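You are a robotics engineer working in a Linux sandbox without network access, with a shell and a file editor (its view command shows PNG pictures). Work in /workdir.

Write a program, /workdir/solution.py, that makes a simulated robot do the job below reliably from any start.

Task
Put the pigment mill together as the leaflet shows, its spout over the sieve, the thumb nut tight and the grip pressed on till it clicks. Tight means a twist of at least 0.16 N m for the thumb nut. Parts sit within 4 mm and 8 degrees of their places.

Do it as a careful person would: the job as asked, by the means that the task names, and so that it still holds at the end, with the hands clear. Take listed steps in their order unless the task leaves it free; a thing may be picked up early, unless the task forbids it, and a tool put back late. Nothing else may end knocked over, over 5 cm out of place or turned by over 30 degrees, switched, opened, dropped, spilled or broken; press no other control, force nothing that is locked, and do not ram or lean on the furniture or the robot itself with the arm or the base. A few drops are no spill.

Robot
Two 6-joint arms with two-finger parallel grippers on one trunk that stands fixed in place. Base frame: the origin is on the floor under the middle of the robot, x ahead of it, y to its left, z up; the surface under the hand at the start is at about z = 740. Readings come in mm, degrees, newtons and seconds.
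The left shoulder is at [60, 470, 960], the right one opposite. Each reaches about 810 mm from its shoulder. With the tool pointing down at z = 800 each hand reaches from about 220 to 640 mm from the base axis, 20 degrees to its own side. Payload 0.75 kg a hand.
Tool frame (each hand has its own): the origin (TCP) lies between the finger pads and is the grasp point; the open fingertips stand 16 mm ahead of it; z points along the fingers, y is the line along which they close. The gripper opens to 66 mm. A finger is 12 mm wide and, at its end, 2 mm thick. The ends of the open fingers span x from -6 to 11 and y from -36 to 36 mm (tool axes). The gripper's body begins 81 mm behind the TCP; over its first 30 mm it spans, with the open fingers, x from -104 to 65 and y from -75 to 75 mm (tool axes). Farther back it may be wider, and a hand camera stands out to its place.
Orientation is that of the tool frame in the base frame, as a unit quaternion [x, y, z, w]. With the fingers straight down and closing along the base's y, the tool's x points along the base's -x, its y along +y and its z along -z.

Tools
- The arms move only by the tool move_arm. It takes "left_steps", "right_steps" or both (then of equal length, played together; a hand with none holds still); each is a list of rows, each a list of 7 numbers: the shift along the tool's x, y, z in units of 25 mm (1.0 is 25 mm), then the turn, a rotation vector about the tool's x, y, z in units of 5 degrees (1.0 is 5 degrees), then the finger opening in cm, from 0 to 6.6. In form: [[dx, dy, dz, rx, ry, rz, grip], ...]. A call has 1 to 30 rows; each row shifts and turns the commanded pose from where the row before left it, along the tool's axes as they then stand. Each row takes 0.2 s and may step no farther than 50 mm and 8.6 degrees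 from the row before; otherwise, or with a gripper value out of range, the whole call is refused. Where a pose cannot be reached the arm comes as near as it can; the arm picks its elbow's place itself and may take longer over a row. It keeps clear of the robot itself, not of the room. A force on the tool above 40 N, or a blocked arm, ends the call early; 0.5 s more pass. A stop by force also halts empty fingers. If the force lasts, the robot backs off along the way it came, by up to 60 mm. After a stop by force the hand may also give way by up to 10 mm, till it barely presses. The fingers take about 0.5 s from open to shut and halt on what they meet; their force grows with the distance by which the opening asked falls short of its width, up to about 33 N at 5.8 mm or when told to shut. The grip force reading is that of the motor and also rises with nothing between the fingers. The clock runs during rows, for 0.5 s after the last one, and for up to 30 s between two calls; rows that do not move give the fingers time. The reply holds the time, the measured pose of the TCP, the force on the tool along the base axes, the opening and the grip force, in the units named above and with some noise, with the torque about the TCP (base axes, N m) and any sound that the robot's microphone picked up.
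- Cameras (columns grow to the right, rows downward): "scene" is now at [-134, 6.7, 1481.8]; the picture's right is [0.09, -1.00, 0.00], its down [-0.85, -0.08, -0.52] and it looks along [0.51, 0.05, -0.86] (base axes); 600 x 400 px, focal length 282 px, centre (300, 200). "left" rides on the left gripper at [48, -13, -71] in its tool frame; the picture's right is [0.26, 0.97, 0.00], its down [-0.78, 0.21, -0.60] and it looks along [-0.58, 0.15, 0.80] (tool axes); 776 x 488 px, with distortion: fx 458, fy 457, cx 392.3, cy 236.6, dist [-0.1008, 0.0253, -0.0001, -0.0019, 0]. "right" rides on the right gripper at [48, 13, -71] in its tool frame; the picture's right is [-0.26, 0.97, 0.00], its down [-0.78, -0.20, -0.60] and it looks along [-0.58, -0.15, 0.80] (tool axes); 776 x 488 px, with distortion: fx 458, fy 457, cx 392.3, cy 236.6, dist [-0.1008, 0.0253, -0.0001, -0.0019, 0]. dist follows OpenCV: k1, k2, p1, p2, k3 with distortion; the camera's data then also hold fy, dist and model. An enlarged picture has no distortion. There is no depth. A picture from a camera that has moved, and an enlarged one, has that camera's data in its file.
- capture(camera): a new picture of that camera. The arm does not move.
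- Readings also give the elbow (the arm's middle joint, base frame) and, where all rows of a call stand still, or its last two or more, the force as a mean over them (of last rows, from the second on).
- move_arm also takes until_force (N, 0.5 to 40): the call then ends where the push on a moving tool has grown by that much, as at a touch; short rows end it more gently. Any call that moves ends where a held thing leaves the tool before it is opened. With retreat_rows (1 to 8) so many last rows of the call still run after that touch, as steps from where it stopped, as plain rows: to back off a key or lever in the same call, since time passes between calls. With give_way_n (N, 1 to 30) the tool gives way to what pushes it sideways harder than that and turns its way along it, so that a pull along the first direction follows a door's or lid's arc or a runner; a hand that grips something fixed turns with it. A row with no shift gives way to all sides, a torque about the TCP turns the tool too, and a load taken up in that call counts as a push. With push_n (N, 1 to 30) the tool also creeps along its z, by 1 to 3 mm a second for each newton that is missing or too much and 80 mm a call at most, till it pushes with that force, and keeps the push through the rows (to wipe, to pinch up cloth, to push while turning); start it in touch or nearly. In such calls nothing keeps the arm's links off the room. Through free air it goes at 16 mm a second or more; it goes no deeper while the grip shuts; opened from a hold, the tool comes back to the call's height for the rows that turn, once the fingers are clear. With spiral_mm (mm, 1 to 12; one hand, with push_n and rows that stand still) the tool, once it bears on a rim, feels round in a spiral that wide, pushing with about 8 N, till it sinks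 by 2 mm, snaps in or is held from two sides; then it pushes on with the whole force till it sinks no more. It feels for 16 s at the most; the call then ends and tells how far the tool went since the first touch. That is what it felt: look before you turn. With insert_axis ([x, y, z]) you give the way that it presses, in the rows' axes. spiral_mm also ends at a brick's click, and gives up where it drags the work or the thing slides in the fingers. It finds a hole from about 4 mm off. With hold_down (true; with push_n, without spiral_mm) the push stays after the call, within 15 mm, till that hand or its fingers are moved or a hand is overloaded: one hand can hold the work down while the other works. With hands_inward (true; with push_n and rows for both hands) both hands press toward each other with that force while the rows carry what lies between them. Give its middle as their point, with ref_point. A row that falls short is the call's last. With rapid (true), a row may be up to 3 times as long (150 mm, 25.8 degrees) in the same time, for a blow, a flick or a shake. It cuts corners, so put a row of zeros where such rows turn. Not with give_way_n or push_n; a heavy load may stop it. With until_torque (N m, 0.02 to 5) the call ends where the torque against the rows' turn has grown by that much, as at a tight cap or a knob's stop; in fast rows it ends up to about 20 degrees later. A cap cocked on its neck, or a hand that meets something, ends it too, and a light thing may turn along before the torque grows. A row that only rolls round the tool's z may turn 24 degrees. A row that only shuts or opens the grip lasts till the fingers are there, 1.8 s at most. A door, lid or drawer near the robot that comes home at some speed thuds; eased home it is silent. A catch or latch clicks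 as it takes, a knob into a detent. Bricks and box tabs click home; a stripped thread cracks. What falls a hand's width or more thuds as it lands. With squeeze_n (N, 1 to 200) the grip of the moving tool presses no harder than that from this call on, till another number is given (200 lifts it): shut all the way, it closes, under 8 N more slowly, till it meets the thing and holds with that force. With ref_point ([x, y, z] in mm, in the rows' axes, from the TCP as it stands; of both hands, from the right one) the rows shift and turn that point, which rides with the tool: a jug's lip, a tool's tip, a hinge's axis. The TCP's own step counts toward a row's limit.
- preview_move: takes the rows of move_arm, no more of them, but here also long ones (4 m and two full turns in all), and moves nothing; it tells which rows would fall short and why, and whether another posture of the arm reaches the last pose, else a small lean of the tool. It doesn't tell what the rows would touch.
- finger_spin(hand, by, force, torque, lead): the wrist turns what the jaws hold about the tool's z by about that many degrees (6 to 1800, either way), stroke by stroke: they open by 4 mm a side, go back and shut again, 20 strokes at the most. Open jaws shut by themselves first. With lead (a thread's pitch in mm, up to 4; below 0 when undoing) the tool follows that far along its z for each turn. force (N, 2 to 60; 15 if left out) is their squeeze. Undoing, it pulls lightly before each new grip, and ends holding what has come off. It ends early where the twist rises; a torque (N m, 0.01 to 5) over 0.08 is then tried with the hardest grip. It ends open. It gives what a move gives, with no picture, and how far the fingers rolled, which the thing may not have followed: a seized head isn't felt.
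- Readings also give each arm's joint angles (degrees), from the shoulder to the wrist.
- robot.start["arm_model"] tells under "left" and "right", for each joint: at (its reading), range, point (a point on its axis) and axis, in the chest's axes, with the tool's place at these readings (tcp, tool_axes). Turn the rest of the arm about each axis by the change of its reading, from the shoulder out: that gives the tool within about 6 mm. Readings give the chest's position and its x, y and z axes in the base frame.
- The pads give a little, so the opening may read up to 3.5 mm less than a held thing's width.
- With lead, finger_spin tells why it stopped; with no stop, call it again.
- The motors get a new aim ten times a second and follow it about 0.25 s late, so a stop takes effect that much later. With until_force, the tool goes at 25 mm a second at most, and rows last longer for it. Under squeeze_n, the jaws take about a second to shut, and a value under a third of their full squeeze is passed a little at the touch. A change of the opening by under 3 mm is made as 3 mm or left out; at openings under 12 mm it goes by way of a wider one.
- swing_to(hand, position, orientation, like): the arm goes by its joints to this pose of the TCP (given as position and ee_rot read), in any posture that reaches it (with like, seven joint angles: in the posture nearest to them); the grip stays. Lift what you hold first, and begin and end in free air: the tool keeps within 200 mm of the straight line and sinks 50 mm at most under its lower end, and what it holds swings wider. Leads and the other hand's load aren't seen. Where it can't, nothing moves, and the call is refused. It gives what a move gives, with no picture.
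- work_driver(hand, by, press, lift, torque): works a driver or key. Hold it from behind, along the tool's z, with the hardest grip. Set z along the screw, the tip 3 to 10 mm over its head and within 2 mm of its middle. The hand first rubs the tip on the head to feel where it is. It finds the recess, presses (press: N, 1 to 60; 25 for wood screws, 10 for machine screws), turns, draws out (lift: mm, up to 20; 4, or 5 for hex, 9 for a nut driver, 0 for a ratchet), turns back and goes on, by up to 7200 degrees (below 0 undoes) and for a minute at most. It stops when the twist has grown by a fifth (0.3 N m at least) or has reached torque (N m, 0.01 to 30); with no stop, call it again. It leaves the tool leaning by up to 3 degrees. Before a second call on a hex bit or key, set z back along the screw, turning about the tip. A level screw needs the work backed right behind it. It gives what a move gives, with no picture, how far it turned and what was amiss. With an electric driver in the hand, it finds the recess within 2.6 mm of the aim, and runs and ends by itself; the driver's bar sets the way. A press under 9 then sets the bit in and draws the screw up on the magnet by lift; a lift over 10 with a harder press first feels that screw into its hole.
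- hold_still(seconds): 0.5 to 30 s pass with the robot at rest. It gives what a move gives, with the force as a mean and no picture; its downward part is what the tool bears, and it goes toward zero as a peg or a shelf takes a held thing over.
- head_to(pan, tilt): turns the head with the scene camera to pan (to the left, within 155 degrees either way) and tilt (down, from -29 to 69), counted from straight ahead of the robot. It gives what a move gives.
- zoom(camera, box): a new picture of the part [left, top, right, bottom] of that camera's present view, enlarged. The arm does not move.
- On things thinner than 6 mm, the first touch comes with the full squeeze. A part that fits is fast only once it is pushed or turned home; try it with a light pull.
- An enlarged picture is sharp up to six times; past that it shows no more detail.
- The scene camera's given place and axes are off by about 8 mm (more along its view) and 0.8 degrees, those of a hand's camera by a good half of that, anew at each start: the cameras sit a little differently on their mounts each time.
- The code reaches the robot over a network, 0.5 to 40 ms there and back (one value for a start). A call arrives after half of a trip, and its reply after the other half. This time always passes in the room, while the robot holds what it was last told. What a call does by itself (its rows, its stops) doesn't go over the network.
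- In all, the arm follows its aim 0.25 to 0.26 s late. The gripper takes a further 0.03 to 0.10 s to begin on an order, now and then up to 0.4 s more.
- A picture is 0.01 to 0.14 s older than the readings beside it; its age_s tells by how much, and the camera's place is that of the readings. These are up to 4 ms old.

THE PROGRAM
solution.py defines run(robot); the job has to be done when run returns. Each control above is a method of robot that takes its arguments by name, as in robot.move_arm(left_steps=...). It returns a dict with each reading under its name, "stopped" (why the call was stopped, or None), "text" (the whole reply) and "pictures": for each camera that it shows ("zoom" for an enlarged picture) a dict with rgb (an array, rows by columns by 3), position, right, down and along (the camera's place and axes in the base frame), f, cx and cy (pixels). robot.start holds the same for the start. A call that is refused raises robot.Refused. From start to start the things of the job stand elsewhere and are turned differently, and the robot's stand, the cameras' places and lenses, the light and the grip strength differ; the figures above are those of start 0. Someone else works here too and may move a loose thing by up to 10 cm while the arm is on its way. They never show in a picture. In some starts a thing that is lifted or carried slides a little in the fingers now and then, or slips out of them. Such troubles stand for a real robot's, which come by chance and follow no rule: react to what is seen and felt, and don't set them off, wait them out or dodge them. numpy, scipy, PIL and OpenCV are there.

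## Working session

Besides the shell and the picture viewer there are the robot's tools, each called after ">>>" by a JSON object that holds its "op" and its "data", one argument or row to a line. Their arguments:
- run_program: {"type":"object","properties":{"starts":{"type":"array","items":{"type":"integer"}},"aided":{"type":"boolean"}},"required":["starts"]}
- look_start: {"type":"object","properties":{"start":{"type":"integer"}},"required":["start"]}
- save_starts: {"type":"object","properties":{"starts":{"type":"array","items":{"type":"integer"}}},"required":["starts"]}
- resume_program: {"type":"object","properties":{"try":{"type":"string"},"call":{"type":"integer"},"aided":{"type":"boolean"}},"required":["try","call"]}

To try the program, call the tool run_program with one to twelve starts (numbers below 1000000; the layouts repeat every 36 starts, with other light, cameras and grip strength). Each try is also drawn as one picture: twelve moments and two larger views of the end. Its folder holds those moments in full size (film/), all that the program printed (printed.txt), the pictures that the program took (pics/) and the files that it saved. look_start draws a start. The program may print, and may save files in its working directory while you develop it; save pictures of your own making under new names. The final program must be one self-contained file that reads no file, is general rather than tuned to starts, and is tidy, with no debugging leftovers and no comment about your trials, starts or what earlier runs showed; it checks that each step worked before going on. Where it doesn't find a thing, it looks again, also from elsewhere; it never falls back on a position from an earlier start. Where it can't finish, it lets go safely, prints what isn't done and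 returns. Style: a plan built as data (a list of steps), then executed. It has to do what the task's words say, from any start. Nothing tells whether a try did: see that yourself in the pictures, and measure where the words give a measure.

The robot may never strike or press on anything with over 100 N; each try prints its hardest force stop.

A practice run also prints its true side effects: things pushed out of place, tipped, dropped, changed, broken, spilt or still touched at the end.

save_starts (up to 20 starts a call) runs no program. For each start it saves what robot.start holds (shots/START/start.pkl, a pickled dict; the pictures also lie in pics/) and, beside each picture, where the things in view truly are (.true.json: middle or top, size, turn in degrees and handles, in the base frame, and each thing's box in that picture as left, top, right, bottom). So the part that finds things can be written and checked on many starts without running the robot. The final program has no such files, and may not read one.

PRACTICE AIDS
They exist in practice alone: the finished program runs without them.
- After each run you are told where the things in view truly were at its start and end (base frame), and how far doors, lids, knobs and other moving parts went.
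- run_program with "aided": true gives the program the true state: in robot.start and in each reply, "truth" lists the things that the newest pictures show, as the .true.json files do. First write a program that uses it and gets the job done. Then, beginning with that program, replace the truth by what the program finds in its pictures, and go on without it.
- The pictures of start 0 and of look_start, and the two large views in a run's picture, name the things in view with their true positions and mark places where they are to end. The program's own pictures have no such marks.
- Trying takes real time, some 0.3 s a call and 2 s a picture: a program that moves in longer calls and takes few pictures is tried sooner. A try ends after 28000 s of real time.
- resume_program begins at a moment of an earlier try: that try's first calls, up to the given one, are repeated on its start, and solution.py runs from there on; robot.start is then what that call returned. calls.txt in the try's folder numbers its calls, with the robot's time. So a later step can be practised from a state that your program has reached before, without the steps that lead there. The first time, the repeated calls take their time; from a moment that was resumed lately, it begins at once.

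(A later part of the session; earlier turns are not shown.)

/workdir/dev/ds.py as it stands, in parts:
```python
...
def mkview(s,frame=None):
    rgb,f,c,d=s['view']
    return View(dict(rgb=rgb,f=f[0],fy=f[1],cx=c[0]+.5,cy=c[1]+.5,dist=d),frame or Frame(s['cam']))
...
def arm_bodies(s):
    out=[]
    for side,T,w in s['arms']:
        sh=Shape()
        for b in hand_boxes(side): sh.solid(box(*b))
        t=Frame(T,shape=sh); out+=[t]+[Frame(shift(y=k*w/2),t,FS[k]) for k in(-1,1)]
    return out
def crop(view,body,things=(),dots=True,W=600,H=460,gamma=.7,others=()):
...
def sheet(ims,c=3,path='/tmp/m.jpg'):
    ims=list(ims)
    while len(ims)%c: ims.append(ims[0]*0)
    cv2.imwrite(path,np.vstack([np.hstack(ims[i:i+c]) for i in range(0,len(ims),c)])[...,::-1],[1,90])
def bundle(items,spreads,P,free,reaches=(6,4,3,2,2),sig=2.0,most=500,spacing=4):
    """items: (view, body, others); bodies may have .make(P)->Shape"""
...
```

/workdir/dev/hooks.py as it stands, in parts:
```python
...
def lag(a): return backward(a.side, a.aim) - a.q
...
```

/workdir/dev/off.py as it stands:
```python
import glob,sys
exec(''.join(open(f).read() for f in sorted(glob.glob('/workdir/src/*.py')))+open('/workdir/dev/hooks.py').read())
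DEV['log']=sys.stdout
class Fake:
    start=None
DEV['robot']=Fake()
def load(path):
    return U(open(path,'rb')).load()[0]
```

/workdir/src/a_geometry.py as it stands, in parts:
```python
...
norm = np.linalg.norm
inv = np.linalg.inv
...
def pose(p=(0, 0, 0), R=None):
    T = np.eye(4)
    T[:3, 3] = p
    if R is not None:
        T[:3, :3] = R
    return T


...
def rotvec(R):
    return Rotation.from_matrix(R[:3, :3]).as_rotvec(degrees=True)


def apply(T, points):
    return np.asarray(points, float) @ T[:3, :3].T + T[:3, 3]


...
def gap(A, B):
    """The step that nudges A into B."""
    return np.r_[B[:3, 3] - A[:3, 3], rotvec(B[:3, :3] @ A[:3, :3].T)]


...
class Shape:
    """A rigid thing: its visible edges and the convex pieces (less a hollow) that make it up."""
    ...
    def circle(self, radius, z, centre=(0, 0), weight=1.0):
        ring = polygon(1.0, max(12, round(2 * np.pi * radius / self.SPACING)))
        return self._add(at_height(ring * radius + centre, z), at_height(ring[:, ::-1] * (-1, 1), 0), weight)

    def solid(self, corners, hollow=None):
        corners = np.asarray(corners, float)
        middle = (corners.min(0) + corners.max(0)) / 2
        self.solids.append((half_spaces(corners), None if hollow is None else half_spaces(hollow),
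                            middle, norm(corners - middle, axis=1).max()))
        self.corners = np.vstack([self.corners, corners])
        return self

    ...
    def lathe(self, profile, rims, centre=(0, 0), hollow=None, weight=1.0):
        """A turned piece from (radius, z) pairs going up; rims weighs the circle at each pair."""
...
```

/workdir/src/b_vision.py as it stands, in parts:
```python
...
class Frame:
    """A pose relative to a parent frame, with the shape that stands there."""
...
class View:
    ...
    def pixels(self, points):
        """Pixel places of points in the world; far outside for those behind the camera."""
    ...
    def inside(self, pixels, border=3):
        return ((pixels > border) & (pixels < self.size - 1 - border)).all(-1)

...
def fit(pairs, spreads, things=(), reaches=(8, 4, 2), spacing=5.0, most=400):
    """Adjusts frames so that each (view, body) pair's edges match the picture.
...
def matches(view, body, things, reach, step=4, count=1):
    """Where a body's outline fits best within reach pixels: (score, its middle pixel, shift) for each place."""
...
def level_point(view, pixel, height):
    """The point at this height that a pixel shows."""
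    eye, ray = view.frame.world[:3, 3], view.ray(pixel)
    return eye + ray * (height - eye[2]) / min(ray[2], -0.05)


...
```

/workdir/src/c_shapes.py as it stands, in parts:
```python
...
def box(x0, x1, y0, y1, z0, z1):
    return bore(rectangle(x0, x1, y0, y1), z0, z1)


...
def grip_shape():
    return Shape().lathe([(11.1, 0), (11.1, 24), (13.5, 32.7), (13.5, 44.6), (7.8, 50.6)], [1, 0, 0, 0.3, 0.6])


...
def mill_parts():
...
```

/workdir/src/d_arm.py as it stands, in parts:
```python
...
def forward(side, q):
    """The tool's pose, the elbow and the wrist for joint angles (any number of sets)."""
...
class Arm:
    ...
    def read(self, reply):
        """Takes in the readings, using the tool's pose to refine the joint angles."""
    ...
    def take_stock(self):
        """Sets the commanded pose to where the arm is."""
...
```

>>> {"op": "resume_program", "data": {
  "try": "016_start18",
  "call": 454,
  "aided": true
}}

```text
start 18: the program ran to its end; ended at 1031 s after 247 calls; force stops 0; side effects: none; picture: runs/019_start18/film.png
truly, at the start (base frame, mm): china cup middle [394.0, -352.0, 769.0], turned -166.0 degrees; brass sieve middle [400.0, -91.0, 762.0], turned -92.0 degrees; copper pan middle [647.0, 357.0, 763.0], turned 53.0 degrees; grey bed stone middle [403.0, 403.0, 768.0], turned 168.0 degrees; red runner stone middle [446.0, 313.0, 769.0], turned -115.0 degrees; crank arm middle [589.0, -253.0, 780.0], turned -90.0 degrees; brass collar middle [523.0, 376.0, 759.0], turned 18.0 degrees; thumb nut middle [372.0, -215.0, 760.0], turned -120.0 degrees; wooden grip middle [387.0, -159.0, 765.0], turned 49.0 degrees; mill stand middle [524.0, 0.0, 835.0], turned -90.0 degrees; mill work board middle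 [494.0, 5.0, 751.0], turned -90.0 degrees
truly, at the end (base frame, mm): china cup middle [523.0, -47.0, 781.0], turned -45.0 degrees; brass sieve middle [523.0, -48.0, 801.0], turned -61.0 degrees; copper pan middle [523.0, 28.0, 833.0], turned -90.0 degrees; grey bed stone middle [523.0, 41.0, 843.0], turned 92.0 degrees; red runner stone middle [522.0, 42.0, 876.0], turned 1.0 degrees; crank arm middle [521.0, 59.0, 901.0], turned -89.0 degrees; brass collar middle [522.0, 42.0, 902.0], turned -109.0 degrees; thumb nut middle [523.0, 41.0, 917.0], turned -46.0 degrees; wooden grip middle [392.0, -162.0, 765.0], turned -30.0 degrees; mill stand middle [523.0, 1.0, 835.0], turned -90.0 degrees; mill work board middle [494.0, 5.0, 751.0], turned -90.0 degrees; mill leaflet middle [798.0, -22.0, 873.0], turned -88.0 degrees
 {self.name} arm was stopped: {reply['stopped']}")
<run_path>.Trouble: the left arm was stopped: stopped in row 1 (left hand): the held thing left the tool; the commanded pose is now the measured one
```

```bash
cd /workdir && grep -v "#[0-9]* \(measure\|hand\|spot\)" runs/019_start18/log.txt | sed 's/array//g; s/  */ /g' | cut -c1-220 | sed -n '10,200p'
```

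```text
[471 663s 50] settle [-0.8 2.66 0.55 -0.06 0.16 0.25]
[472 664s 52] settle [-0.76 2.03 1.23 0.01 -0.07 0.25]
[474 664s 54] align [-0.96 1.94 1.32 0.04 -0.1 -0. ] surprise [ 0.2 0.1 -0.08 -0.03 0.03 0.08] true [ 2. 1. 179.] yaw -99 tilt 1 | mine [ 1.94 0.96 179.23] yaw -97.1 tilt 0.1
[475 666s 57] settle [-0.62 1.29 1.24 0.02 -0.12 -0.01]
[476 667s 58] settle [-0.11 0.7 1.17 0.03 -0.11 -0.02]
[480 673s 77] off [-0.06 -0.75 8.4 -0.31 -0.52 0. ] true [ 0. 0. 174.] yaw -98 tilt 0 | mine [ 0.71 -0.14 173.95] yaw -96.4 tilt 0.6
[481 676s 88] turned (([ -9.2, -13.6, -0.5]), ([ 0.11, -0.07, 0.09]), 29.8, 33.0)
[485 680s 93] off [ 0.67 -0.13 8.14 0.3 0.07 0. ] true [ 0. 0. 173.] yaw -144 tilt 0 | mine [ 0.18 0.68 173.69] yaw -143.7 tilt 0.3
[485 680s 93] left 22
[487 690s 102] watch 4.48 hidden 0.58 sight [ 0.11 0.97 -0.24] dist 260.0
[491 698s 111] settle [-0.52 0.96 1.67 -0.03 -0.18 0.42]
[492 699s 112] settle [-0.03 -0.79 -0.42 -0.28 -0.31 -0.06]
[494 699s 114] CHECKPOINT begin 494
[496 705s 130] stroke 0 None (([ 1.4, 0.5, -0.3]), ([ 0.12, -0.05, 0.04]), 30.2, 32.6) (([-14.7, 9.8, 0.4]), ([ 0. , -0.24, 0.11]), 30.0, 32.7) [-0.35 0.26 -0.18 0.37 0.24 0.07]
[498 710s 137] back [ 1.23 -0.23 -0.79 0.12 0.02 -0.17]
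[500 710s 139] off [ 0.37 -0.32 7.8 -0.09 -0.21 0. ] true [ 0. 0. 173.] yaw 107 tilt 0 | mine [ 0.31 0.34 173.35] yaw -141.1 tilt 0.2
[502 715s 156] stroke 1 None (([-6.6, 10.3, 0.2]), ([-0.01, -0.13, -0.07]), 30.2, 33.2) (([-14.2, 9.9, -0.1]), ([ 0. , -0.28, 0.08]), 29.9, 32.7) [-0.26 -0.34 -0.91 0.36 0.07 -0.1 ]
[504 721s 162] back [ 1.53 -0.85 -1.09 0.25 0.09 -0.15]
[506 721s 164] off [ 0.4 -0.31 7.4 0.02 -0.15 0. ] true [ 0. 0. 173.] yaw -2 tilt 0 | mine [ 0.32 0.37 172.95] yaw -142.1 tilt 0.2
[508 726s 177] stroke 2 None (([-0.6, 1.5, 2.5]), ([ 0.01, 0.18, -0.06]), 29.9, 32.9) (([-12.4, 9. , -0.7]), ([ 0. , -0.36, 0.13]), 29.8, 32.7) [-0.65 -1.85 -0.83 0.42 -0.28 0.06]
[510 732s 183] back [ 1.26 -2.11 -1.33 -0.12 -0.01 0.02]
[512 732s 184] off [ 0.64 -0.25 6.91 0.01 -0.28 0. ] true [ 0. 0. 172.] yaw -111 tilt 0 | mine [ 0.26 0.6 172.46] yaw -142.7 tilt 0.3
[514 737s 199] stroke 3 None (([-8.8, 12.7, -0.7]), ([-0.14, -0.14, 0.01]), 29.8, 32.1) (([-15.1, 8.7, 0.2]), ([ 0.1 , -0.41, 0.11]), 29.8, 33.6) [-0.59 -1.52 -1.06 0.36 -0.05 -0.2 ]
[516 742s 205] back [-0.5 -0.9 0.35 0.25 0.26 -0.25]
[518 742s 207] off [ 0.44 -0.29 6.63 0.12 -0.06 0. ] true [ 0. 0. 172.] yaw 141 tilt 0 | mine [ 0.31 0.43 172.18] yaw -142.3 tilt 0.1
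[520 747s 220] stroke 4 None (([-2.1, 1.7, 3.8]), ([0.19, 0.22, 0.03]), 30.0, 33.1) (([-16.3, 9.9, 0.1]), ([ 0.01, -0.31, 0.09]), 29.9, 32.3) [ 0.26 0.19 0.73 0.62 0.13 -0.07]
[522 753s 226] back [ 1.81 -0.1 -0.76 0.21 0.02 -0.07]
[524 753s 228] off [ 0.65 -0.2 6.19 0.1 -0.1 0. ] true [ 0. 0. 172.] yaw 34 tilt 0 | mine [ 0.22 0.63 171.74] yaw -144.2 tilt 0.1
[526 758s 241] stroke 5 None (([-7.2, 10. , 0.2]), ([ 0.02, -0.07, -0.07]), 30.2, 32.7) (([-14.4, 8. , -0.4]), ([-0.03, -0.38, 0.16]), 29.8, 32.7) [-0.37 -1.63 -0.26 0.52 -0.23 -0.35]
[528 764s 248] back [ 1.58 -0.91 -0.96 0.35 -0.09 -0.26]
[530 764s 251] off [ 0.59 -0.19 5.84 -0.06 -0.18 0. ] true [ 0. 0. 171.] yaw -75 tilt 0 | mine [ 0.18 0.56 171.39] yaw -141.5 tilt 0.2
[532 769s 265] stroke 6 None (([-6.8, 9.7, -0.6]), ([ 0.01, -0.11, -0.1 ]), 29.9, 32.7) (([-14.7, 9.4, 0.6]), ([ 0.05, -0.31, 0.12]), 29.9, 33.0) [-0.31 -1.28 -0.74 0.33 -0.09 0.01]
[534 774s 272] back [ 1.85 -0.11 -0.63 0.39 0.04 -0.39]
[536 774s 274] off [ 0.46 -0.34 5.44 0.21 -0.05 0. ] true [ 0. 0. 171.] yaw 178 tilt 0 | mine [ 0.37 0.45 170.99] yaw -144.6 tilt 0.2
[538 779s 287] stroke 7 None (([ 4.2, -6.8, 6. ]), ([-0.05, 0.27, -0.03]), 29.8, 33.1) (([-12.5, 6.4, -2.1]), ([-0.03, -0.36, 0.11]), 29.8, 33.5) [-0.43 -2.06 0. 0.44 -0.13 -0.07]
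[540 785s 294] back [ 0.86 -0.6 0.59 0.33 -0.14 -0.29]
[542 785s 296] off [ 0.63 -0.21 5.09 0.02 -0.23 0. ] true [ 0. 0. 170.] yaw 69 tilt 0 | mine [ 0.22 0.6 170.64] yaw -143.6 tilt 0.2
[544 791s 314] stroke 8 None (([-10. , 13. , -0.1]), ([ 0.02, -0.13, -0.02]), 30.1, 32.3) (([-17.7, 11.6, -0.5]), ([-0.15, -0.28, 0.12]), 30.0, 32.0) [-0.39 -0.28 0.02 0.57 0.42 -0.24]
[546 797s 321] back [ 2.74 0.16 -0.26 0.53 -0.11 0.02]
[548 797s 323] off [ 0.71 -0.29 4.73 0.04 -0.2 -0. ] true [ 0. 0. 170.] yaw -38 tilt 0 | mine [ 0.29 0.68 170.28] yaw -142.0 tilt 0.2
[550 802s 338] stroke 9 None (([-3.6, 7. , -0.1]), ([0.04, 0.15, 0.03]), 30.0, 33.5) (([-12.3, 6.7, -2.7]), ([ 0.07, -0.3 , 0.1 ]), 29.7, 33.3) [-0.72 -2.22 -0.98 0.66 -0.13 -0.05]
[552 807s 346] back [ 2.01 -0.02 0.27 0.36 0.26 0.02]
[554 807s 348] off [ 0.76 -0.13 4.28 -0.03 -0.16 -0. ] true [ 0. 0. 170.] yaw -147 tilt 0 | mine [ 0.13 0.73 169.83] yaw -144.7 tilt 0.2
[556 813s 364] stroke 10 None (([-4.2, 4.2, 2. ]), ([ 0.07, 0.14, -0.04]), 29.9, 32.8) (([-14.7, 10.3, -0.6]), ([ 0. , -0.41, 0.13]), 29.8, 33.1) [-0.21 -2.2 1.06 0.8 0.03 -0.18]
[558 818s 372] back [ 2.89 -1.52 1.26 0.42 0.25 -0.23]
[560 818s 374] off [ 1.09 -0.18 3.82 -0.18 -0.32 0. ] true [ 0. 0. 169.] yaw 105 tilt 0 | mine [ 0.15 1.05 169.37] yaw -142.3 tilt 0.4
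[562 824s 388] stroke 11 None (([-8.1, 10.8, 0. ]), ([ 0.02, -0.12, -0.14]), 29.7, 32.9) (([-15.6, 9. , 0.9]), ([ 0.09, -0.37, 0.18]), 29.7, 33.3) [-0.23 -3.25 1.12 0.67 0. -0.23]
[564 829s 395] back [ 2.75 0.07 0. 0.36 0.2 -0.13]
[566 829s 397] off [ 0.7 -0.15 3.58 0.24 -0.01 0. ] true [ 0. 0. 169.] yaw -4 tilt 0 | mine [ 0.19 0.69 169.13] yaw -145.1 tilt 0.2
[568 834s 412] stroke 12 None (([-9.8, 12.6, -0.6]), ([-0.29, 0.08, -0.11]), 30.0, 32.8) (([-13.5, 8.1, 0.2]), ([ 0.11, -0.35, 0.1 ]), 29.7, 32.6) [-0.27 -2.31 0.24 0.84 -0.03 -0.12]
[570 840s 420] back [ 4.48 -0.73 1.95 0.18 0.18 -0.07]
[572 840s 422] off [ 0.86 -0.18 3.1 -0.11 -0.23 0. ] true [ 0. 0. 169.] yaw -111 tilt 0 | mine [ 0.17 0.83 168.65] yaw -143.9 tilt 0.3
[574 845s 437] stroke 13 None (([ 2.4, -4. , 5.5]), ([ 0.21, 0.21, -0.01]), 29.7, 32.8) (([-12.1, 6.1, -0.8]), ([-0.02, -0.24, 0.1 ]), 29.8, 32.7) [-0.44 -3.9 1.91 0.61 0.12 -0.36]
[576 851s 444] back [ 2.35 -0.07 0.18 0.72 0.08 -0.02]
[578 851s 447] off [ 0.59 -0.26 2.87 0.15 -0.08 0. ] true [ 0. 0. 168.] yaw 141 tilt 0 | mine [ 0.28 0.57 168.42] yaw -143.5 tilt 0.2
[580 857s 461] stroke 14 None (([ 1.3, -2.5, 3.5]), ([0.15, 0.05, 0.1 ]), 29.9, 33.1) (([-15.6, 10.2, -0.1]), ([-0.02, -0.34, 0.12]), 29.8, 32.0) [-0.19 -2.75 0.2 0.8 0.31 -0.32]
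[582 862s 469] back [ 3.31 -0.66 -0.1 0.29 -0.04 -0.08]
[584 862s 471] off [ 0.77 -0.16 2.4 0.13 -0.12 -0. ] true [ 0. 0. 168.] yaw 33 tilt 0 | mine [ 0.18 0.75 167.95] yaw -145.3 tilt 0.2
[586 867s 488] stroke 15 None (([-7.4, 9. , -0.5]), ([-0.32, -0.1 , 0.02]), 29.8, 33.2) (([-14.3, 9.1, -1.3]), ([ 0.05, -0.42, 0.12]), 29.7, 32.1) [-0.17 -2.81 0.21 0.94 0.06 -0.41]
[588 873s 495] back [ 2.6 -0.45 1.17 0.73 0.12 -0.14]
[590 873s 497] off [ 0.84 -0.14 2. 0.02 -0.16 0. ] true [ 0. 0. 167.] yaw -75 tilt 0 | mine [ 0.15 0.81 167.55] yaw -142.1 tilt 0.2
[592 878s 513] stroke 16 None (([ 1.7, -3.8, 3.7]), ([0.18, 0.15, 0. ]), 30.0, 32.7) (([-15.8, 10.1, -0.9]), ([ 0.01, -0.36, 0.12]), 29.9, 32.1) [-0.22 -2.28 1.53 0.87 -0.05 -0.36]
[594 884s 520] back [ 2.93 -0.43 0.19 0.69 0.05 0.06]
[596 884s 522] off [ 0.61 -0.27 1.7 0.07 -0.04 0. ] true [ 0. 0. 167.] yaw 177 tilt 0 | mine [ 0.29 0.6 167.25] yaw -145.8 tilt 0.1
[598 889s 539] stroke 17 None (([-10.3, 13. , 0. ]), ([-0.01, -0.13, -0.03]), 29.9, 33.3) (([-15.4, 9.9, -0.5]), ([-0.11, -0.31, 0.07]), 29.8, 33.2) [ 0.24 -2.51 0.93 0.57 0.16 -0.61]
[600 895s 546] back [ 4.05 -0.38 0.47 0.52 0.15 0.03]
[602 895s 548] off [ 0.79 -0.25 1.26 -0.07 -0.15 -0. ] true [ 0. 0. 167.] yaw 69 tilt 0 | mine [ 0.25 0.76 166.81] yaw -144.0 tilt 0.2
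[602 895s 549] CHECKPOINT near 602
[603 898s 555] light (([-3.4, 4.6, 1.4]), ([-0.06, -0.05, 0.03]), 30.5, 4.4)
[604 899s 560] 10 (([ 11. , -14.1, -0.4]), ([ 0.08, -0.07, 0.13]), 30.2, 9.6) [ 4.36 -0.39 -0.27 0.52 0.08 -0.25]
[605 900s 563] 20 (([ 11. , -14. , -0.5]), ([ 0.04, -0.04, 0.1 ]), 30.2, 8.7) [ 4.02 -1.02 -0.21 0.27 -0.12 0.09]
[606 901s 566] 30 (([ 12. , -13.5, 0.5]), ([ 0.05, -0.05, 0.14]), 30.2, 8.7) [ 3.7 -1.54 -0.01 0.27 -0.09 0.06]
[607 902s 569] 40 (([ 11.3, -12.8, -0.1]), ([ 0.09, -0.05, 0.13]), 30.2, 9.5) [ 3.21 -2.05 0.19 0.37 -0.07 -0.18]
[608 903s 573] 50 (([ 12. , -11.6, 0.5]), ([0.12, 0.05, 0.13]), 30.2, 9.1) [ 2.72 -2.43 0.69 0.39 -0.2 -0.08]
[609 904s 577] 60 (([-4.7, 1. , -0.5]), ([-0.04, -0.12, 0.11]), 30.2, 9.0) [ 1.66 -2.31 0.96 0.33 -0.25 -0.19]
[610 905s 580] 70 (([-9.7, 6.6, 0.9]), ([ 0.01, -0.11, 0.1 ]), 30.2, 9.5) [ 0.27 -0.92 2.17 0.23 -0.15 -0.13]
[611 906s 583] 80 (([-11.9, 7.4, 1. ]), ([ 0.06, -0.12, 0.13]), 30.2, 9.3) [ 0.34 -1.02 1.92 0.41 0.21 -0.04]
[612 907s 586] 90 (([-13.1, 8. , 0.9]), ([ 0.05, -0.15, 0.16]), 30.2, 8.9) [ 0.19 -0.95 1.41 0.6 0.21 -0.03]
[613 908s 589] 100 (([-15.1, 9.9, -0.2]), ([ 0.06, -0.11, 0.14]), 30.2, 8.7) [ 0.04 -0.87 1.21 0.56 0.34 -0.27]
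[617 915s 600] off [ 0.59 -0.23 0.95 0.14 0.02 -0. ] true [ 0. 0. 166.] yaw -35 tilt 0 | mine [ 0.26 0.59 166.5 ] yaw -147.8 tilt 0.1
[617 915s 600] CHECKPOINT light0 617
[618 918s 607] light (([ 3.5, -4.6, 3.7]), ([0.08, 0.14, 0.01]), 30.8, 4.9)
[619 920s 612] 10 (([ 12. , -15.2, -1.5]), ([ 0.07, -0.1 , 0.14]), 30.2, 8.5) [ 5.49 -0.16 -0.4 0.2 0.05 -0.29]
[620 921s 615] 20 (([ 12.1, -15.5, -3. ]), ([ 0.06, -0.07, 0.17]), 30.2, 8.2) [ 4.76 -0.98 -0.31 -0.03 -0.13 -0.25]
[621 922s 618] 30 (([ 13.2, -15.2, -3.8]), ([ 0.01, -0.06, 0.07]), 30.2, 8.6) [ 4.08 -1.98 0.23 0.04 -0.27 -0.16]
[622 923s 621] 40 (([ 11. , -13.4, -3.3]), ([-0.01, -0.05, 0.11]), 30.2, 8.7) [ 3.49 -2.56 0.42 0.24 -0.28 -0.22]
[623 924s 624] 50 (([ 9.5, -11.7, -2. ]), ([0.07, 0.04, 0.09]), 30.2, 8.9) [ 2.94 -2.61 0.36 0.35 -0.05 -0.4 ]
[624 925s 628] 60 (([-5.6, 2.5, -3.4]), ([-0.06, -0.12, 0.09]), 30.2, 8.3) [ 1.97 -2.57 0.74 0.11 -0.03 0.09]
[625 926s 631] 70 (([-10. , 6.7, 0.2]), ([ 0.05, -0.19, 0.14]), 30.2, 8.6) [ 0.54 -0.74 1.74 0.31 -0.1 -0.04]
[626 927s 634] 80 (([-12. , 6.9, 0.6]), ([ 0.04, -0.14, 0.17]), 30.2, 9.1) [ 0.56 -0.8 1.57 0.38 0.23 -0.18]
[627 928s 637] 90 (([-13.6, 9.1, 1.2]), ([ 0.07, -0.08, 0.09]), 30.2, 8.2) [ 0.39 -0.78 1.55 0.46 0.23 -0.08]
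[628 928s 640] 100 (([-13. , 7.2, -0.2]), ([ 0.06, -0.13, 0.12]), 30.2, 8.7) [ 0.13 -0.69 1.48 0.46 0.25 -0.17]
[632 936s 651] off [ 0.8 -0.23 0.52 -0.09 -0.18 -0. ] true [ 0. 0. 166.] yaw -143 tilt 0 | mine [ 0.22 0.78 166.07] yaw -145.7 tilt 0.2
[632 936s 651] CHECKPOINT light1 632
[633 939s 657] light (([-2.4, 4.8, -0.1]), ([ 0.01, -0.07, -0.1 ]), 30.2, 8.1)
[634 940s 660] 10 (([ 15.8, -17.5, -3.8]), ([ 0. , -0.03, 0.16]), 30.2, 8.1) [ 5.05 -0.18 -1.17 0.29 0.18 -0. ]
[635 940s 663] 20 (([ 13.7, -16.5, -3.2]), ([ 0.02, -0.06, 0.14]), 30.2, 8.3) [ 4.44 -0.93 -0.97 0.09 0.11 0.1 ]
[636 941s 666] 30 (([ 11.9, -14. , -3.2]), ([ 0.05, -0.03, 0.12]), 30.2, 8.4) [ 3.68 -1.89 -0.61 0.28 0.19 -0.18]
[637 942s 670] 40 (([ 10.2, -11.9, -2.4]), ([ 0.09, -0.01, 0.11]), 30.2, 8.0) [ 3.27 -2.42 -0.6 0.28 0.05 0. ]
[638 943s 673] 50 (([ 10.3, -12.5, -2.3]), ([0.07, 0.02, 0.08]), 30.2, 7.9) [ 2.68 -2.77 -0.8 0.4 0.07 -0.2 ]
[639 944s 676] 60 (([-7.2, 4.8, 0.3]), ([-0.02, -0.13, 0.14]), 30.2, 8.5) [ 2.14 -2.95 -0.34 0.4 -0.18 -0.01]
[640 945s 679] 70 (([-13.1, 9.5, 1. ]), ([ 0. , -0.11, 0.09]), 30.2, 8.1) [ 0.88 -1.52 1.11 0.78 0.27 -0.1 ]
[641 946s 683] 80 (([-15.7, 10. , 0.9]), ([ 0.03, -0.07, 0.12]), 30.4, 8.3) [ 0.9 -1.82 0.96 0.81 0.51 -0.22]
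[642 947s 686] 90 (([-15.4, 8.7, 0.8]), ([ 0.09, -0.05, 0.13]), 30.4, 8.3) [ 0.37 -1.97 0.88 0.62 0.54 -0.29]
[643 948s 689] 100 (([-15.4, 8.9, 0.8]), ([ 0.05, -0.1 , 0.12]), 30.4, 8.4) [-0.05 -1.98 0.63 0.59 0.55 -0.3 ]
[647 955s 702] off [ 0.68 -0.19 0.2 0.03 0.03 -0. ] true [ 0. 0. 166.] yaw 110 tilt 0 | mine [ 0.2 0.68 165.75] yaw -146.0 tilt 0.0
[647 955s 702] CHECKPOINT light2 647
[648 958s 708] light (([-6.4, 6.4, 1. ]), ([-0.02, -0.02, 0.08]), 30.8, 9.1)
[649 959s 711] 10 (([ 10.6, -14.4, -1.2]), ([ 0.02, -0.06, 0.15]), 30.6, 8.3) [ 5.35 -0.24 1.5 0.35 0.05 -0.02]
[650 960s 714] 20 (([ 9. , -12.7, -1.6]), ([ 0.08, -0.02, 0.11]), 30.5, 8.5) [ 5.15 -1.17 1.55 0.44 0.02 -0.03]
[651 961s 717] 30 (([ 9.1, -13.2, -2.5]), ([ 0.06, -0.04, 0.15]), 30.6, 8.0) [ 4.79 -1.78 1.75 -0.12 -0.01 -0.11]
[652 962s 721] 40 (([ 9.2, -10.6, -3.3]), ([-0.09, 0.02, 0.1 ]), 30.7, 9.1) [ 4.11 -2.32 1.93 -0.1 0.06 -0.12]
[653 963s 723] 50 (([ 10.9, -11. , -2.2]), ([0.1 , 0.02, 0.21]), 30.8, 9.5) [ 3.39 -2.76 1.65 0.18 -0.12 -0.11]
[654 964s 726] 60 (([-5.9, 1.7, -1.4]), ([ 0. , -0.17, 0.29]), 31.0, 9.3) [ 2.81 -3.05 2.2 -0.17 -0.14 -0.09]
[655 966s 730] 70 (([-13.5, 8.9, 1.6]), ([-0.01, -0.07, 0.1 ]), 31.7, 7.3) [ 1.87 -2.59 3.04 0.23 0.16 -0.27]
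[656 966s 734] 80 (([-9.5, 6. , 0.3]), ([ 0.02, -0.04, 0.11]), 31.4, 6.4) [ 1.54 -3.85 2.02 0.32 0.21 0.04]
[657 968s 737] 90 (([-11.2, 5.4, -0.8]), ([ 0.05, -0.1 , 0.16]), 30.2, 5.4) [ 0.78 -4.27 2.04 0.3 0.29 -0.35]
[658 969s 740] 100 (([-11.5, 4.4, -1.4]), ([ 0.05, -0.04, 0.22]), 31.0, 7.7) [ 0.09 -5.04 1.89 0.04 0.16 0.02]
[662 976s 749] off [ 0.68 -0.2 0.05 -0.11 -0.11 -0. ] true [ 0. 0. 165.] yaw 47 tilt 0 | mine [ 0.19 0.66 165.6 ] yaw -144.4 tilt 0.2
[662 976s 749] CHECKPOINT light3 662
[663 979s 756] light (([-9.5, 13.2, -0.2]), ([-0.12, -0.12, 0.03]), 31.8, 5.5)
[664 980s 760] 10 (([ 10.1, -14.1, 0.4]), ([0.09, 0.02, 0.09]), 31.0, 8.2) [ 3.86 -0.11 1.32 0.24 -0.06 -0.13]
[665 981s 762] 20 (([ 7.6, -11.5, -0.5]), ([ 0.08, -0.03, 0.2 ]), 30.4, 6.5) [ 4.16 -0.69 1.61 0.38 0.11 -0.02]
[666 982s 765] 30 (([ 11.5, -13.6, -0.9]), ([ 0.06, -0.03, 0.24]), 31.2, 8.5) [ 5.12 -1.56 1.81 -0.08 -0.15 -0.02]
[667 983s 768] 40 (([ 16.2, -17.5, -2.8]), ([ 0.09, -0.05, 0.28]), 30.6, 7.1) [ 6.68 -3.83 2.01 -0.25 -0.35 -0.08]
[668 984s 771] 50 (([ 10.5, -11.9, 0.4]), ([0.03, 0.06, 0.01]), 30.5, 5.9) [ 3.95 -3.21 2.62 0.09 -0.24 -0.2 ]
[669 985s 773] 60 (([-6.1, 3. , -0.6]), ([ 0.02, -0.1 , 0.18]), 30.7, 7.1) [ 2.32 -2.66 2.89 0.11 -0.24 -0.13]
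[670 986s 776] 70 (([-11.8, 7.2, 1.8]), ([ 0.01, -0.11, 0.19]), 31.7, 9.9) [ 1.06 -1.46 4. 0.21 0.07 -0.11]
[671 987s 779] 80 (([-10. , 5.1, -0.7]), ([ 0. , -0.02, 0.15]), 31.4, 9.2) [ 1.46 -3.76 3.94 -0.05 0.12 -0.11]
[672 988s 781] 90 (([-10.3, 6.2, -0.2]), ([ 0.03, -0.04, 0.14]), 30.2, 5.8) [ 0.71 -4.78 3.92 0.07 -0.01 -0.2 ]
[673 989s 784] 100 (([-11.2, 5.1, -1.1]), ([ 0. , -0.05, 0.18]), 30.6, 7.0) [ 0.02 -6.2 3.83 -0.05 0.34 -0.19]
[677 996s 796] off [ 0.72 -0.2 0.02 -0.22 -0.15 -0. ] true [ 0. 0. 165.] yaw 46 tilt 0 | mine [ 0.17 0.69 165.57] yaw -140.7 tilt 0.3
[677 996s 796] CHECKPOINT light4 677
[678 999s 803] light (([ 0.5, -0.6, 3.5]), ([0.04, 0.01, 0. ]), 31.6, 7.3)
[679 1000s 805] 10 (([ 9.4, -12.6, -1.1]), ([ 0.01, -0.01, 0.12]), 31.4, 7.3) [ 3.45 -0.45 0.84 0.35 0.12 0.05]
[680 1001s 809] 20 (([ 10. , -12.6, -2.3]), ([0.03, 0.03, 0.23]), 30.2, 8.0) [ 3.54 -1. 1.44 0.22 -0.02 -0.02]
[681 1003s 814] 30 (([ 11.4, -13.3, -4.8]), ([ 0.05, -0.09, 0.23]), 31.2, 7.2) [ 4.53 -1.65 1.74 0.12 -0.02 -0.17]
[682 1004s 816] 40 (([ 15.9, -16.8, -4.1]), ([ 0.06, -0.02, 0.25]), 31.0, 6.9) [ 6.05 -3.58 1.76 -0.4 -0.34 0.17]
[683 1005s 819] 50 (([ 10.7, -12.1, -1.6]), ([0.02, 0.04, 0.07]), 30.7, 5.1) [ 3.57 -3.37 3.05 0.09 -0.28 -0.19]
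[684 1006s 823] 60 (([-5.1, 2.1, 1.6]), ([ 0.01, -0.07, 0.2 ]), 30.6, 6.8) [ 2.38 -2.58 3.19 -0.05 -0.08 -0.29]
[685 1007s 826] 70 (([-12.3, 7.9, 0.6]), ([ 0.04, -0.05, 0.16]), 31.6, 10.0) [ 1.3 -1.94 4.3 0.36 0.19 -0.31]
[686 1008s 830] 80 (([-7.6, 3.5, 1.1]), ([0.13, 0.12, 0.02]), 31.5, 5.4) [ 1.52 -3.73 3.88 0.39 0.3 -0.35]
[687 1010s 834] 90 (([-8.2, 3.1, 0. ]), ([ 0.03, 0.13, -0.03]), 30.2, 6.2) [ 0.78 -4.87 3.5 0.1 0.34 -0.55]
[688 1011s 837] 100 (([-12.5, 5.9, -0.5]), ([ 0.01, -0.03, 0.23]), 30.7, 7.7) [ 0.14 -5.19 3.2 0.16 0.13 -0.08]
[692 1018s 848] off [ 0.9 -0.29 -0.11 -0.03 -0.09 -0. ] true [ 0. 0. 165.] yaw 44 tilt 0 | mine [ 0.29 0.89 165.44] yaw -138.0 tilt 0.1
[692 1018s 848] CHECKPOINT light5 692
[693 1021s 854] light (([-0.3, -1.6, 3.2]), ([0.21, 0.04, 0.09]), 31.1, 6.8)
[694 1022s 858] 10 (([ 14.8, -16.5, -3.3]), ([ 0.05, -0.07, 0.23]), 29.9, 8.1) [ 9.55 -0.58 1.33 -0.14 -0.16 -0.06]
[695 1023s 860] 20 (([ 18.5, -20.2, -4.6]), ([ 0.03, -0.1 , 0.38]), 29.7, 7.2) [11.48 -1.97 1.03 -0.61 -0.54 0.28]
[696 1025s 864] 30 (([ 18.7, -19.5, -0.1]), ([0.02, 0.02, 0.25]), 27.7, 6.7) [ 8.56 -4.76 3.02 -0.6 -0.67 -0.59]
[697 1026s 868] 40 (([ 17.6, -17.4, -4. ]), ([ 0. , -0.03, 0.21]), 29.5, 8.9) [ 8.31 -4.55 6.38 -0.91 -0.59 -0.37]
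[698 1027s 872] 50 (([ 11.9, -13.2, -0.7]), ([-0.03, 0.03, 0.13]), 28.9, 6.7) [ 6.26 -5.09 10.82 -0.73 -0.95 0.05]
[699 1029s 875] 60 (([-1.2, -0.6, 8. ]), ([ 0. , 0.13, -0.01]), 23.6, 2.3) [ 6.36 -6.93 13.96 -1.17 -1.22 -0.2 ]
[700 1030s 880] REPLY move_arm stopped in row 1 (left hand): the held thing left the tool; the commanded pose is now the measured one ['stopped in row 1 (left hand): the held thing left the tool; the commanded pose is no
[701 1031s 882] Traceback (most recent call last):
 File "solution.py", line 1658, in main
 try: body(robot)
 ~~~~^^^^^^^
 File "solution.py", line 1707, in body
 arm.follow(q[i-1:i+1],learn=False); log(' ',i*5,rd(arm),gap(foot()@arc[i],arm.tool.T))
 ~~~~~~~~~~^^^^^^^^^^^^^^^^^^^^^^^^
 File "solution.py", line 871, in follow
 raise Trouble(f"the {self.name} arm was stopped: {reply['stopped']}")
<run_path>.Trouble: the left arm was stopped: stopped in row 1 (left hand): the held thing left the tool; the commanded pose is now the measured one
```

```bash
cd /workdir && cat > /tmp/a.py <<'EOF'
exec(open('/workdir/dev/off.py').read())
import matplotlib; matplotlib.use('Agg'); import matplotlib.pyplot as plt
EOF
python3 /tmp/a.py 2>&1 | tail -1; cat > /tmp/a.py <<'EOF'
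exec(open('/workdir/dev/off.py').read())
for p in ['runs/016_start18','runs/019_start18']:
  L=pickle.load(open(p+'/lag.pkl','rb'))
  for sd in(-1,1):
    out=[]
    for side,q,lg,way,mv,held,learn in L:
        if side!=sd or not(learn or '019' in p and not held): continue
        h=forward(side,q+np.eye(7,6,-1))[0][:,2,3]; lever=(h[0]-h[1:])/np.radians(1000)
        m=Arm.SAG[0]+lever*(Arm.SAG[1]+Arm.SAG_PER_KG*(mill_parts.__dict__.setdefault('P',mill_parts() if 'P' not in mill_parts.__dict__ else 0)[held[0]].mass if held else 0))+np.maximum(Arm.FRICTION[0]+np.abs(lever)*Arm.FRICTION[1],.1)*way
        A=forward(side,q+m)[0]; B=forward(side,q+lg)[0]; D=inv(A)@B
        if np.abs(mv).max()>8: out.append(np.r_[gap(A,B),D[:3,3],rotvec(D),lg-m])
    out=np.array(out); print(p,sd,len(out))
    for c in np.array_split(out,min(8,len(out))): print(np.median(c,0).round(1))
EOF
python3 /tmp/a.py
```

```text
ModuleNotFoundError: No module named 'matplotlib'
runs/016_start18 -1 29
[ 0.7  0.5  0.2  0.1 -0.1  0.1 -0.2  0.1 -0.1 -0.1  0.1 -0.1 -0.   0.1 -0.2 -0.1 -0.1 -0. ]
[ 0.6  1.3 -0.1  0.1 -0.   0.2  0.2  1.5 -0.1 -0.1  0.1 -0.1 -0.1  0.1 -0.  -0.1 -0.  -0. ]
[ 1.3  0.1  0.4  0.1 -0.1 -0.2 -0.8  0.4  0.1 -0.   0.2  0.2  0.   0.1 -0.2 -0.4 -0.   0.2]
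[ 0.9  0.9  0.5  0.  -0.1  0.2 -0.5  0.6 -1.2  0.1 -0.1 -0.1 -0.1 -0.3  0.2 -0.2 -0.   0.1]
[-0.9  1.  -1.2  0.2  0.  -0.1  1.6  0.2 -0.2 -0.   0.1  0.2  0.  -0.1  0.2 -0.2  0.1  0.1]
[-0.8  2.3 -1.3  0.2  0.1  0.3 -1.  -2.2  0.8  0.2  0.  -0.1 -0.1 -0.1  0.7 -0.3 -0.1  0.1]
[-0.5  2.9 -2.5  0.1 -0.   0.1  0.6  0.9  0.6 -0.  -0.  -0.2 -0.1 -0.2  0.9  0.1 -0.5 -0. ]
[ 0.3  2.4 -1.1 -0.  -0.1  0.2 -0.3 -1.1 -0.6  0.  -0.1 -0.2 -0.3 -0.2  0.4  0.1 -0.1 -0.9]
runs/016_start18 1 28
[ 0.2 -0.5  0.2 -0.  -0.   0.   0.3 -0.7 -0.1  0.1  0.  -0.  -0.1  0.  -0.2 -0.   0.2 -0.2]
[ 0.4 -0.8 -0.2 -0.2  0.  -0.   0.3 -0.5  0.2  0.1  0.1  0.  -0.1  0.2 -0.1 -0.1  0.1 -0.1]
[-0.2 -0.1  0.  -0.1  0.1 -0.1 -0.3 -0.3  0.2 -0.  -0.1  0.1 -0.1  0.1 -0.1  0.   0.1 -0.1]
[-0.8 -0.5  0.1  0.1  0.1 -0.   0.3 -0.2 -0.5 -0.1  0.   0.2 -0.1 -0.1  0.   0.   0.1 -0.2]
[ 1.1  0.6 -0.3 -0.   0.   0.3 -0.1 -0.7  0.3 -0.   0.  -0.3 -0.1  0.2 -0.4 -0.   0.1 -0.1]
[ 1.6  1.1  1.8 -0.1 -0.1  0.1 -2.  -1.6 -0.5  0.1  0.1 -0.2  0.   0.1 -0.5 -0.2  0.1  0.3]
[-1.3  1.7  0.4 -0.1  0.2  0.2  0.8  2.1 -0.  -0.3  0.2 -0.   0.1  0.  -0.  -0.1  0.2  0.3]
[ 0.4  1.4 -0.8  0.1  0.5 -0.  -1.5 -0.1  2.4 -0.2  0.1  0.1 -0.1  0.5 -0.5  0.6  0.5 -0.4]
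runs/019_start18 -1 111
[ 0.1  1.3  1.2 -0.3 -0.1  0.3  0.5  1.  -2.1 -0.  -0.2 -0.3 -0.1 -0.6  1.  -0.  -0.5  0.1]
[ 0.1  1.8  0.4 -0.5 -0.   0.4  1.5  0.9 -2.1 -0.  -0.3 -0.4 -0.1 -1.1  2.1  0.2 -1.1  0.3]
[-2.6  1.9  0.1 -0.6 -0.2  0.2  2.8  1.3 -2.2  0.2 -0.2 -0.5  0.1 -1.5  3.1 -0.1 -1.7  0.9]
[-2.2  2.9 -0.4 -0.3 -0.   0.4  3.3  1.5 -2.3 -0.1 -0.2 -0.4 -0.1 -0.9  1.7  0.1 -1.   0.4]
[-1.   2.8 -0.2 -0.4 -0.3  0.4  2.6  1.3 -1.9 -0.1 -0.4 -0.3 -0.2 -1.1  2.   0.4 -1.2 -0.4]
[-2.9  3.5 -1.7 -0.2 -0.2  0.3  4.7  1.3 -1.7 -0.3 -0.2 -0.3  0.  -1.2  2.5 -0.3 -1.4  0.7]
[-3.   3.6 -2.1 -0.1 -0.1  0.3  5.   1.4 -1.2 -0.1  0.  -0.3  0.1 -1.   2.3 -0.3 -1.2  0.7]
[-5.4  5.3 -3.3  0.1  0.1  0.4  7.   1.3 -0.8 -0.3  0.  -0.4 -0.1 -1.2  2.9 -0.3 -1.1  0.4]
runs/019_start18 1 5
[-0.8  2.3 -0.2  0.1  0.3 -0.1 -1.5 -1.2  1.5 -0.  -0.2  0.2  0.2  0.1 -0.1  0.3  0.1  0.2]
[ 0.2  2.7  0.4 -0.1  0.1  0.3 -2.1  1.   1.4 -0.2  0.1 -0.2  0.1  0.9 -1.8 -0.2  1.1  0.2]
[ 0.4  2.2 -2.5 -0.2  0.5 -0.   1.3  1.9  2.5  0.   0.6 -0.   0.   0.8 -1.3  0.8  0.7 -0.7]
[ 0.7  1.6 -1.3  0.1  0.4  0.1 -0.6  1.6  1.4 -0.1  0.4 -0.1  0.6  0.3  0.1  0.  -0.   0.5]
[-0.8  1.5 -0.9  0.2  0.4 -0.  -0.4  0.7  1.7 -0.2 -0.2  0.3  0.1  0.2 -0.   0.3  0.   0.1]
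```

```bash
cd /workdir
cat > /tmp/a.py <<'EOF'
exec(open('/workdir/dev/ds.py').read())
ims=[]; g=grip_shape()
for r in (18,13,15):
    f=load(f'runs/016_start{r}/ck_sieve.pkl'); T=f.parts['grip'].world; print(T.round(2))
    L=[]
    for k,snaps in pickle.load(open(f'/workdir/data/016_start{r}.pkl','rb')):
        for s in snaps:
            v=mkview(s); c=apply(T,(0,0,25)); p=v.pixels(c)
            if v.inside(p,50): L.append((v.f[0]/norm(c-s['cam'][:3,3]),len(L),s))
    L.sort(reverse=True); print([round(l[0],1) for l in L[:9]])
    big=Shape().solid(box(-30,30,-30,30,-5,55))
    for l in L[:9:3]: ims.append(crop(mkview(l[2]),Frame(T,shape=big),dots=False))
sheet(ims)
EOF
python3 /tmp/a.py
```

```text
[[   0.01   -0.75   -0.66  406.76]
 [   0.11    0.65   -0.75 -137.49]
 [   0.99   -0.06    0.09  761.81]
 [   0.      0.      0.      1.  ]]
[np.float64(3.1), np.float64(3.1), np.float64(3.0), np.float64(2.5), np.float64(1.3), np.float64(1.3), np.float64(1.3), np.float64(1.2), np.float64(1.2)]
[[  -0.06    0.96    0.27  447.6 ]
 [  -0.09   -0.28    0.96 -405.32]
 [   0.99    0.03    0.1   761.5 ]
 [   0.      0.      0.      1.  ]]
[np.float64(1.5), np.float64(1.5), np.float64(1.4), np.float64(1.4), np.float64(1.4), np.float64(1.4), np.float64(1.4), np.float64(1.4), np.float64(1.2)]
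[[  -0.1    -0.98   -0.14  515.35]
 [   0.1     0.13   -0.99 -353.33]
 [   0.99   -0.11    0.09  761.28]
 [   0.      0.      0.      1.  ]]
[np.float64(1.7), np.float64(1.4), np.float64(1.4), np.float64(1.4), np.float64(1.4), np.float64(1.4), np.float64(0.9)]
```

View /tmp/m.jpg

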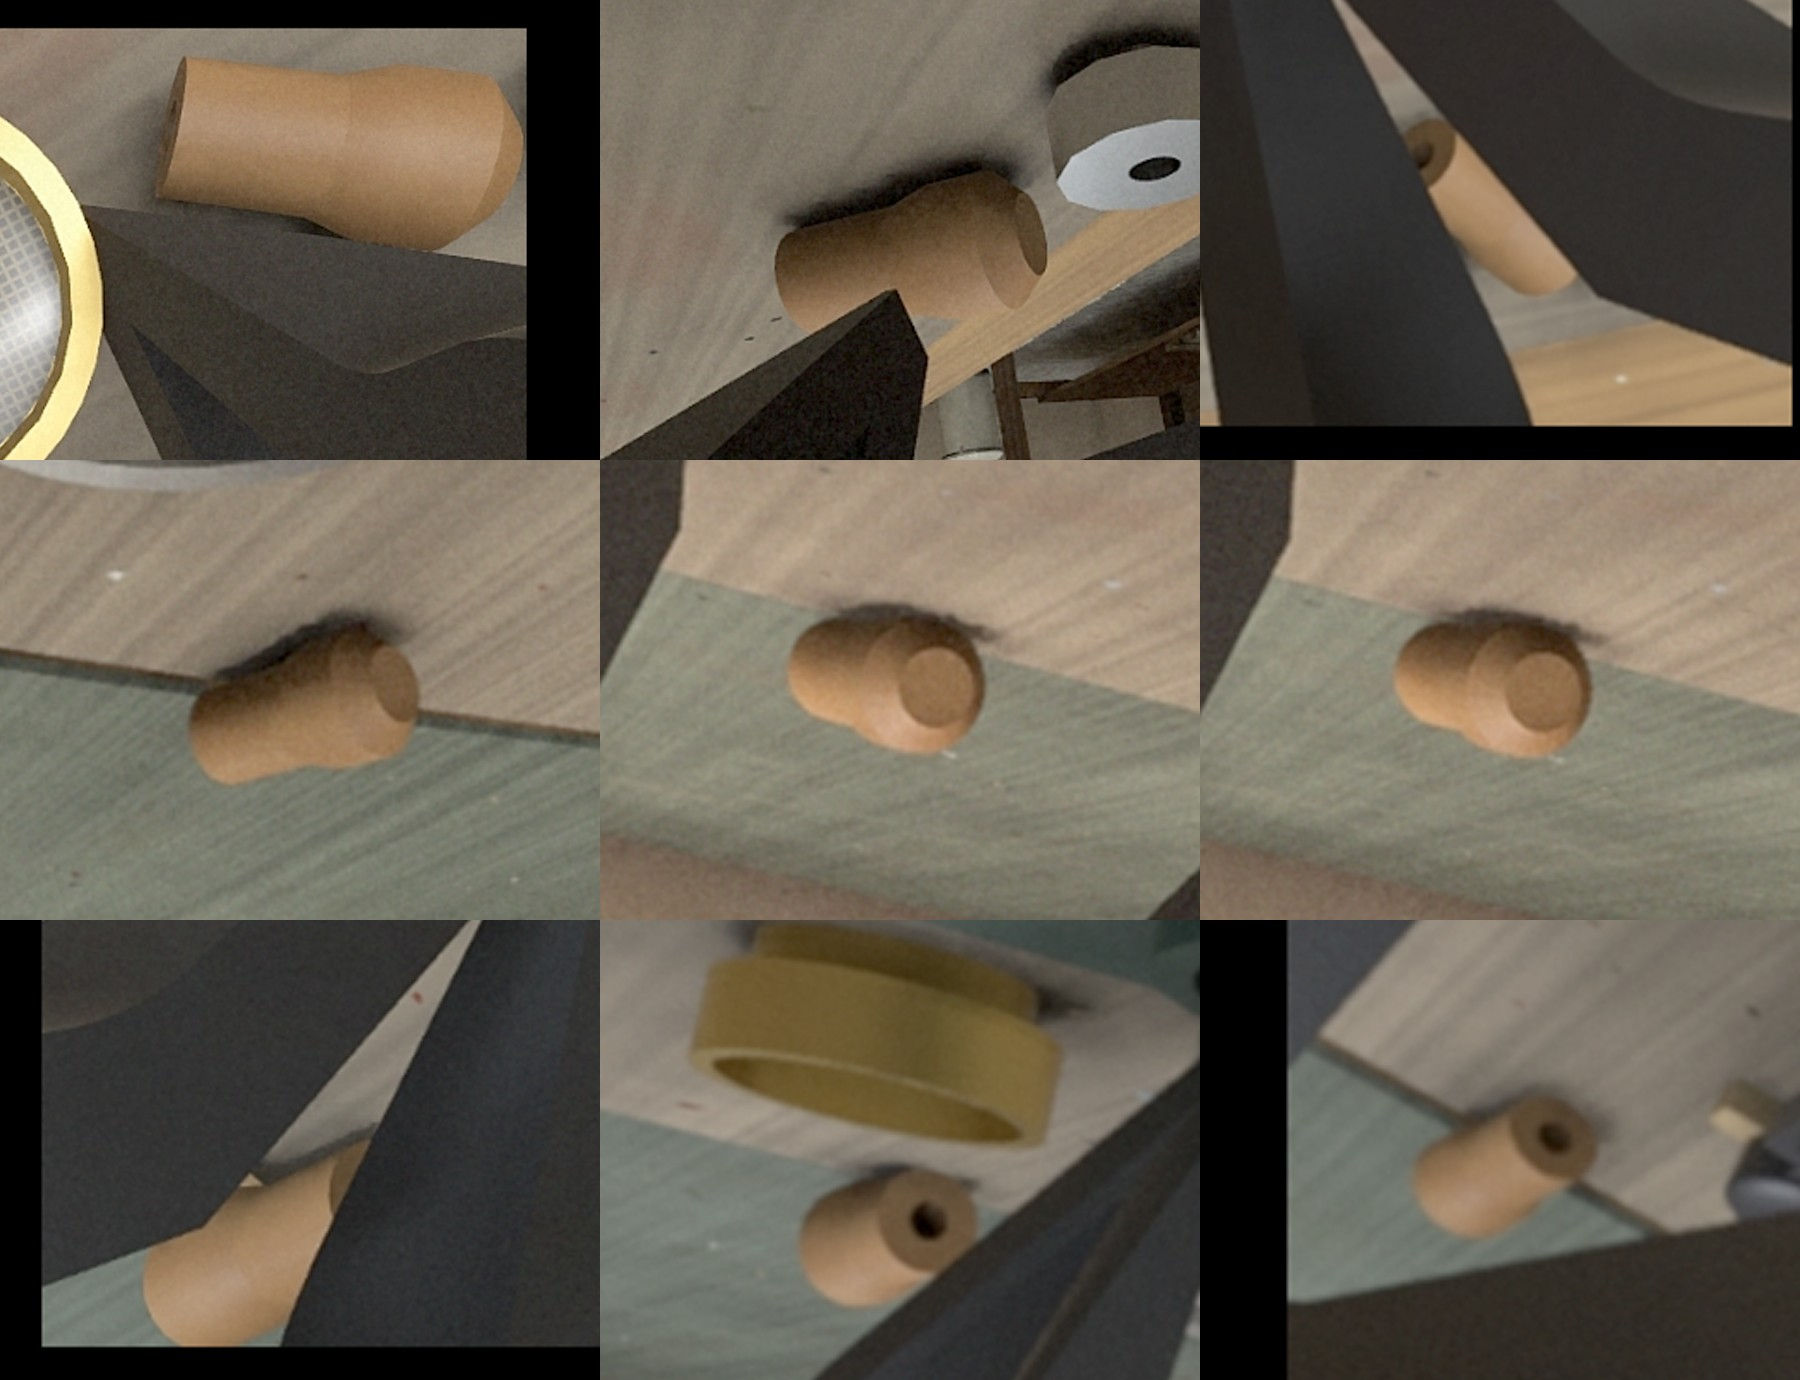

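```bash
cd /workdir && cat > /tmp/a.py <<'EOF'
exec(open('/workdir/dev/ds.py').read())
def mk(P): return Shape().lathe([(P['r0'],0),(P['r1'],P['z1']),(P['r2'],P['z2']),(P['r3'],P['z3']),(P['r4'],P['z4'])],[1,.2,0,.4,.6]).circle(P['q'],0)
P=dict(r0=11.1,r1=11.1,z1=24,r2=13.5,z2=32.7,r3=13.5,z3=44.6,r4=7.8,z4=50.6,q=4.4)
items=[]; sp={}
for r in (18,13,15):
    f=load(f'runs/016_start{r}/ck_sieve.pkl'); T=f.parts['grip'].world; L=[]
    for k,snaps in pickle.load(open(f'/workdir/data/016_start{r}.pkl','rb')):
        for s in snaps:
            v=mkview(s); c=apply(T,(0,0,25)); p=v.pixels(c)
            if v.inside(p,50) and v.f[0]/norm(c-s['cam'][:3,3])>1.25:
                b=Frame(T,shape=mk(P)); b.make=mk; o=arm_bodies(s)+[b]; res=[]
                for _,_,off in matches(v,b,o,60,count=3):
                    b.T=pose(level_point(v,p+off,c[2])-c)@T; fit([(v,b)],{b:(4,4,1,25,25,25)},o,(14,10,6,4)); res.append((fit([(v,b)],{b:(1,3)},o,(3,2))[0],b.T))
                if res:
                    (sc,n),b.T=max(res,key=lambda r:r[0][0])
                    if sc>.5 and n>30: items.append((v,b,o)); sp[b]=(.7,4); print(r,round(sc,2),n)
bundle(items,sp,P,list(P),reaches=(4,3,3,2,2))
sheet([crop(*it) for it in items[:6]])
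EOF
python3 /tmp/a.py
```

```text
18 0.81 135
18 0.77 105
18 0.71 106
18 0.82 164
13 0.68 69
13 0.69 73
13 0.67 74
13 0.66 67
13 0.67 68
13 0.66 69
13 0.65 68
13 0.67 67
score 0.722 r0=11.06(0.06) r1=11.18(0.06) z1=24.10(0.20) r2=13.68(0.09) z2=32.54(0.45) r3=13.55(0.07) z3=44.58(0.16) r4=7.85(0.08) z4=50.59(0.15) q=10.74(0.35)
```

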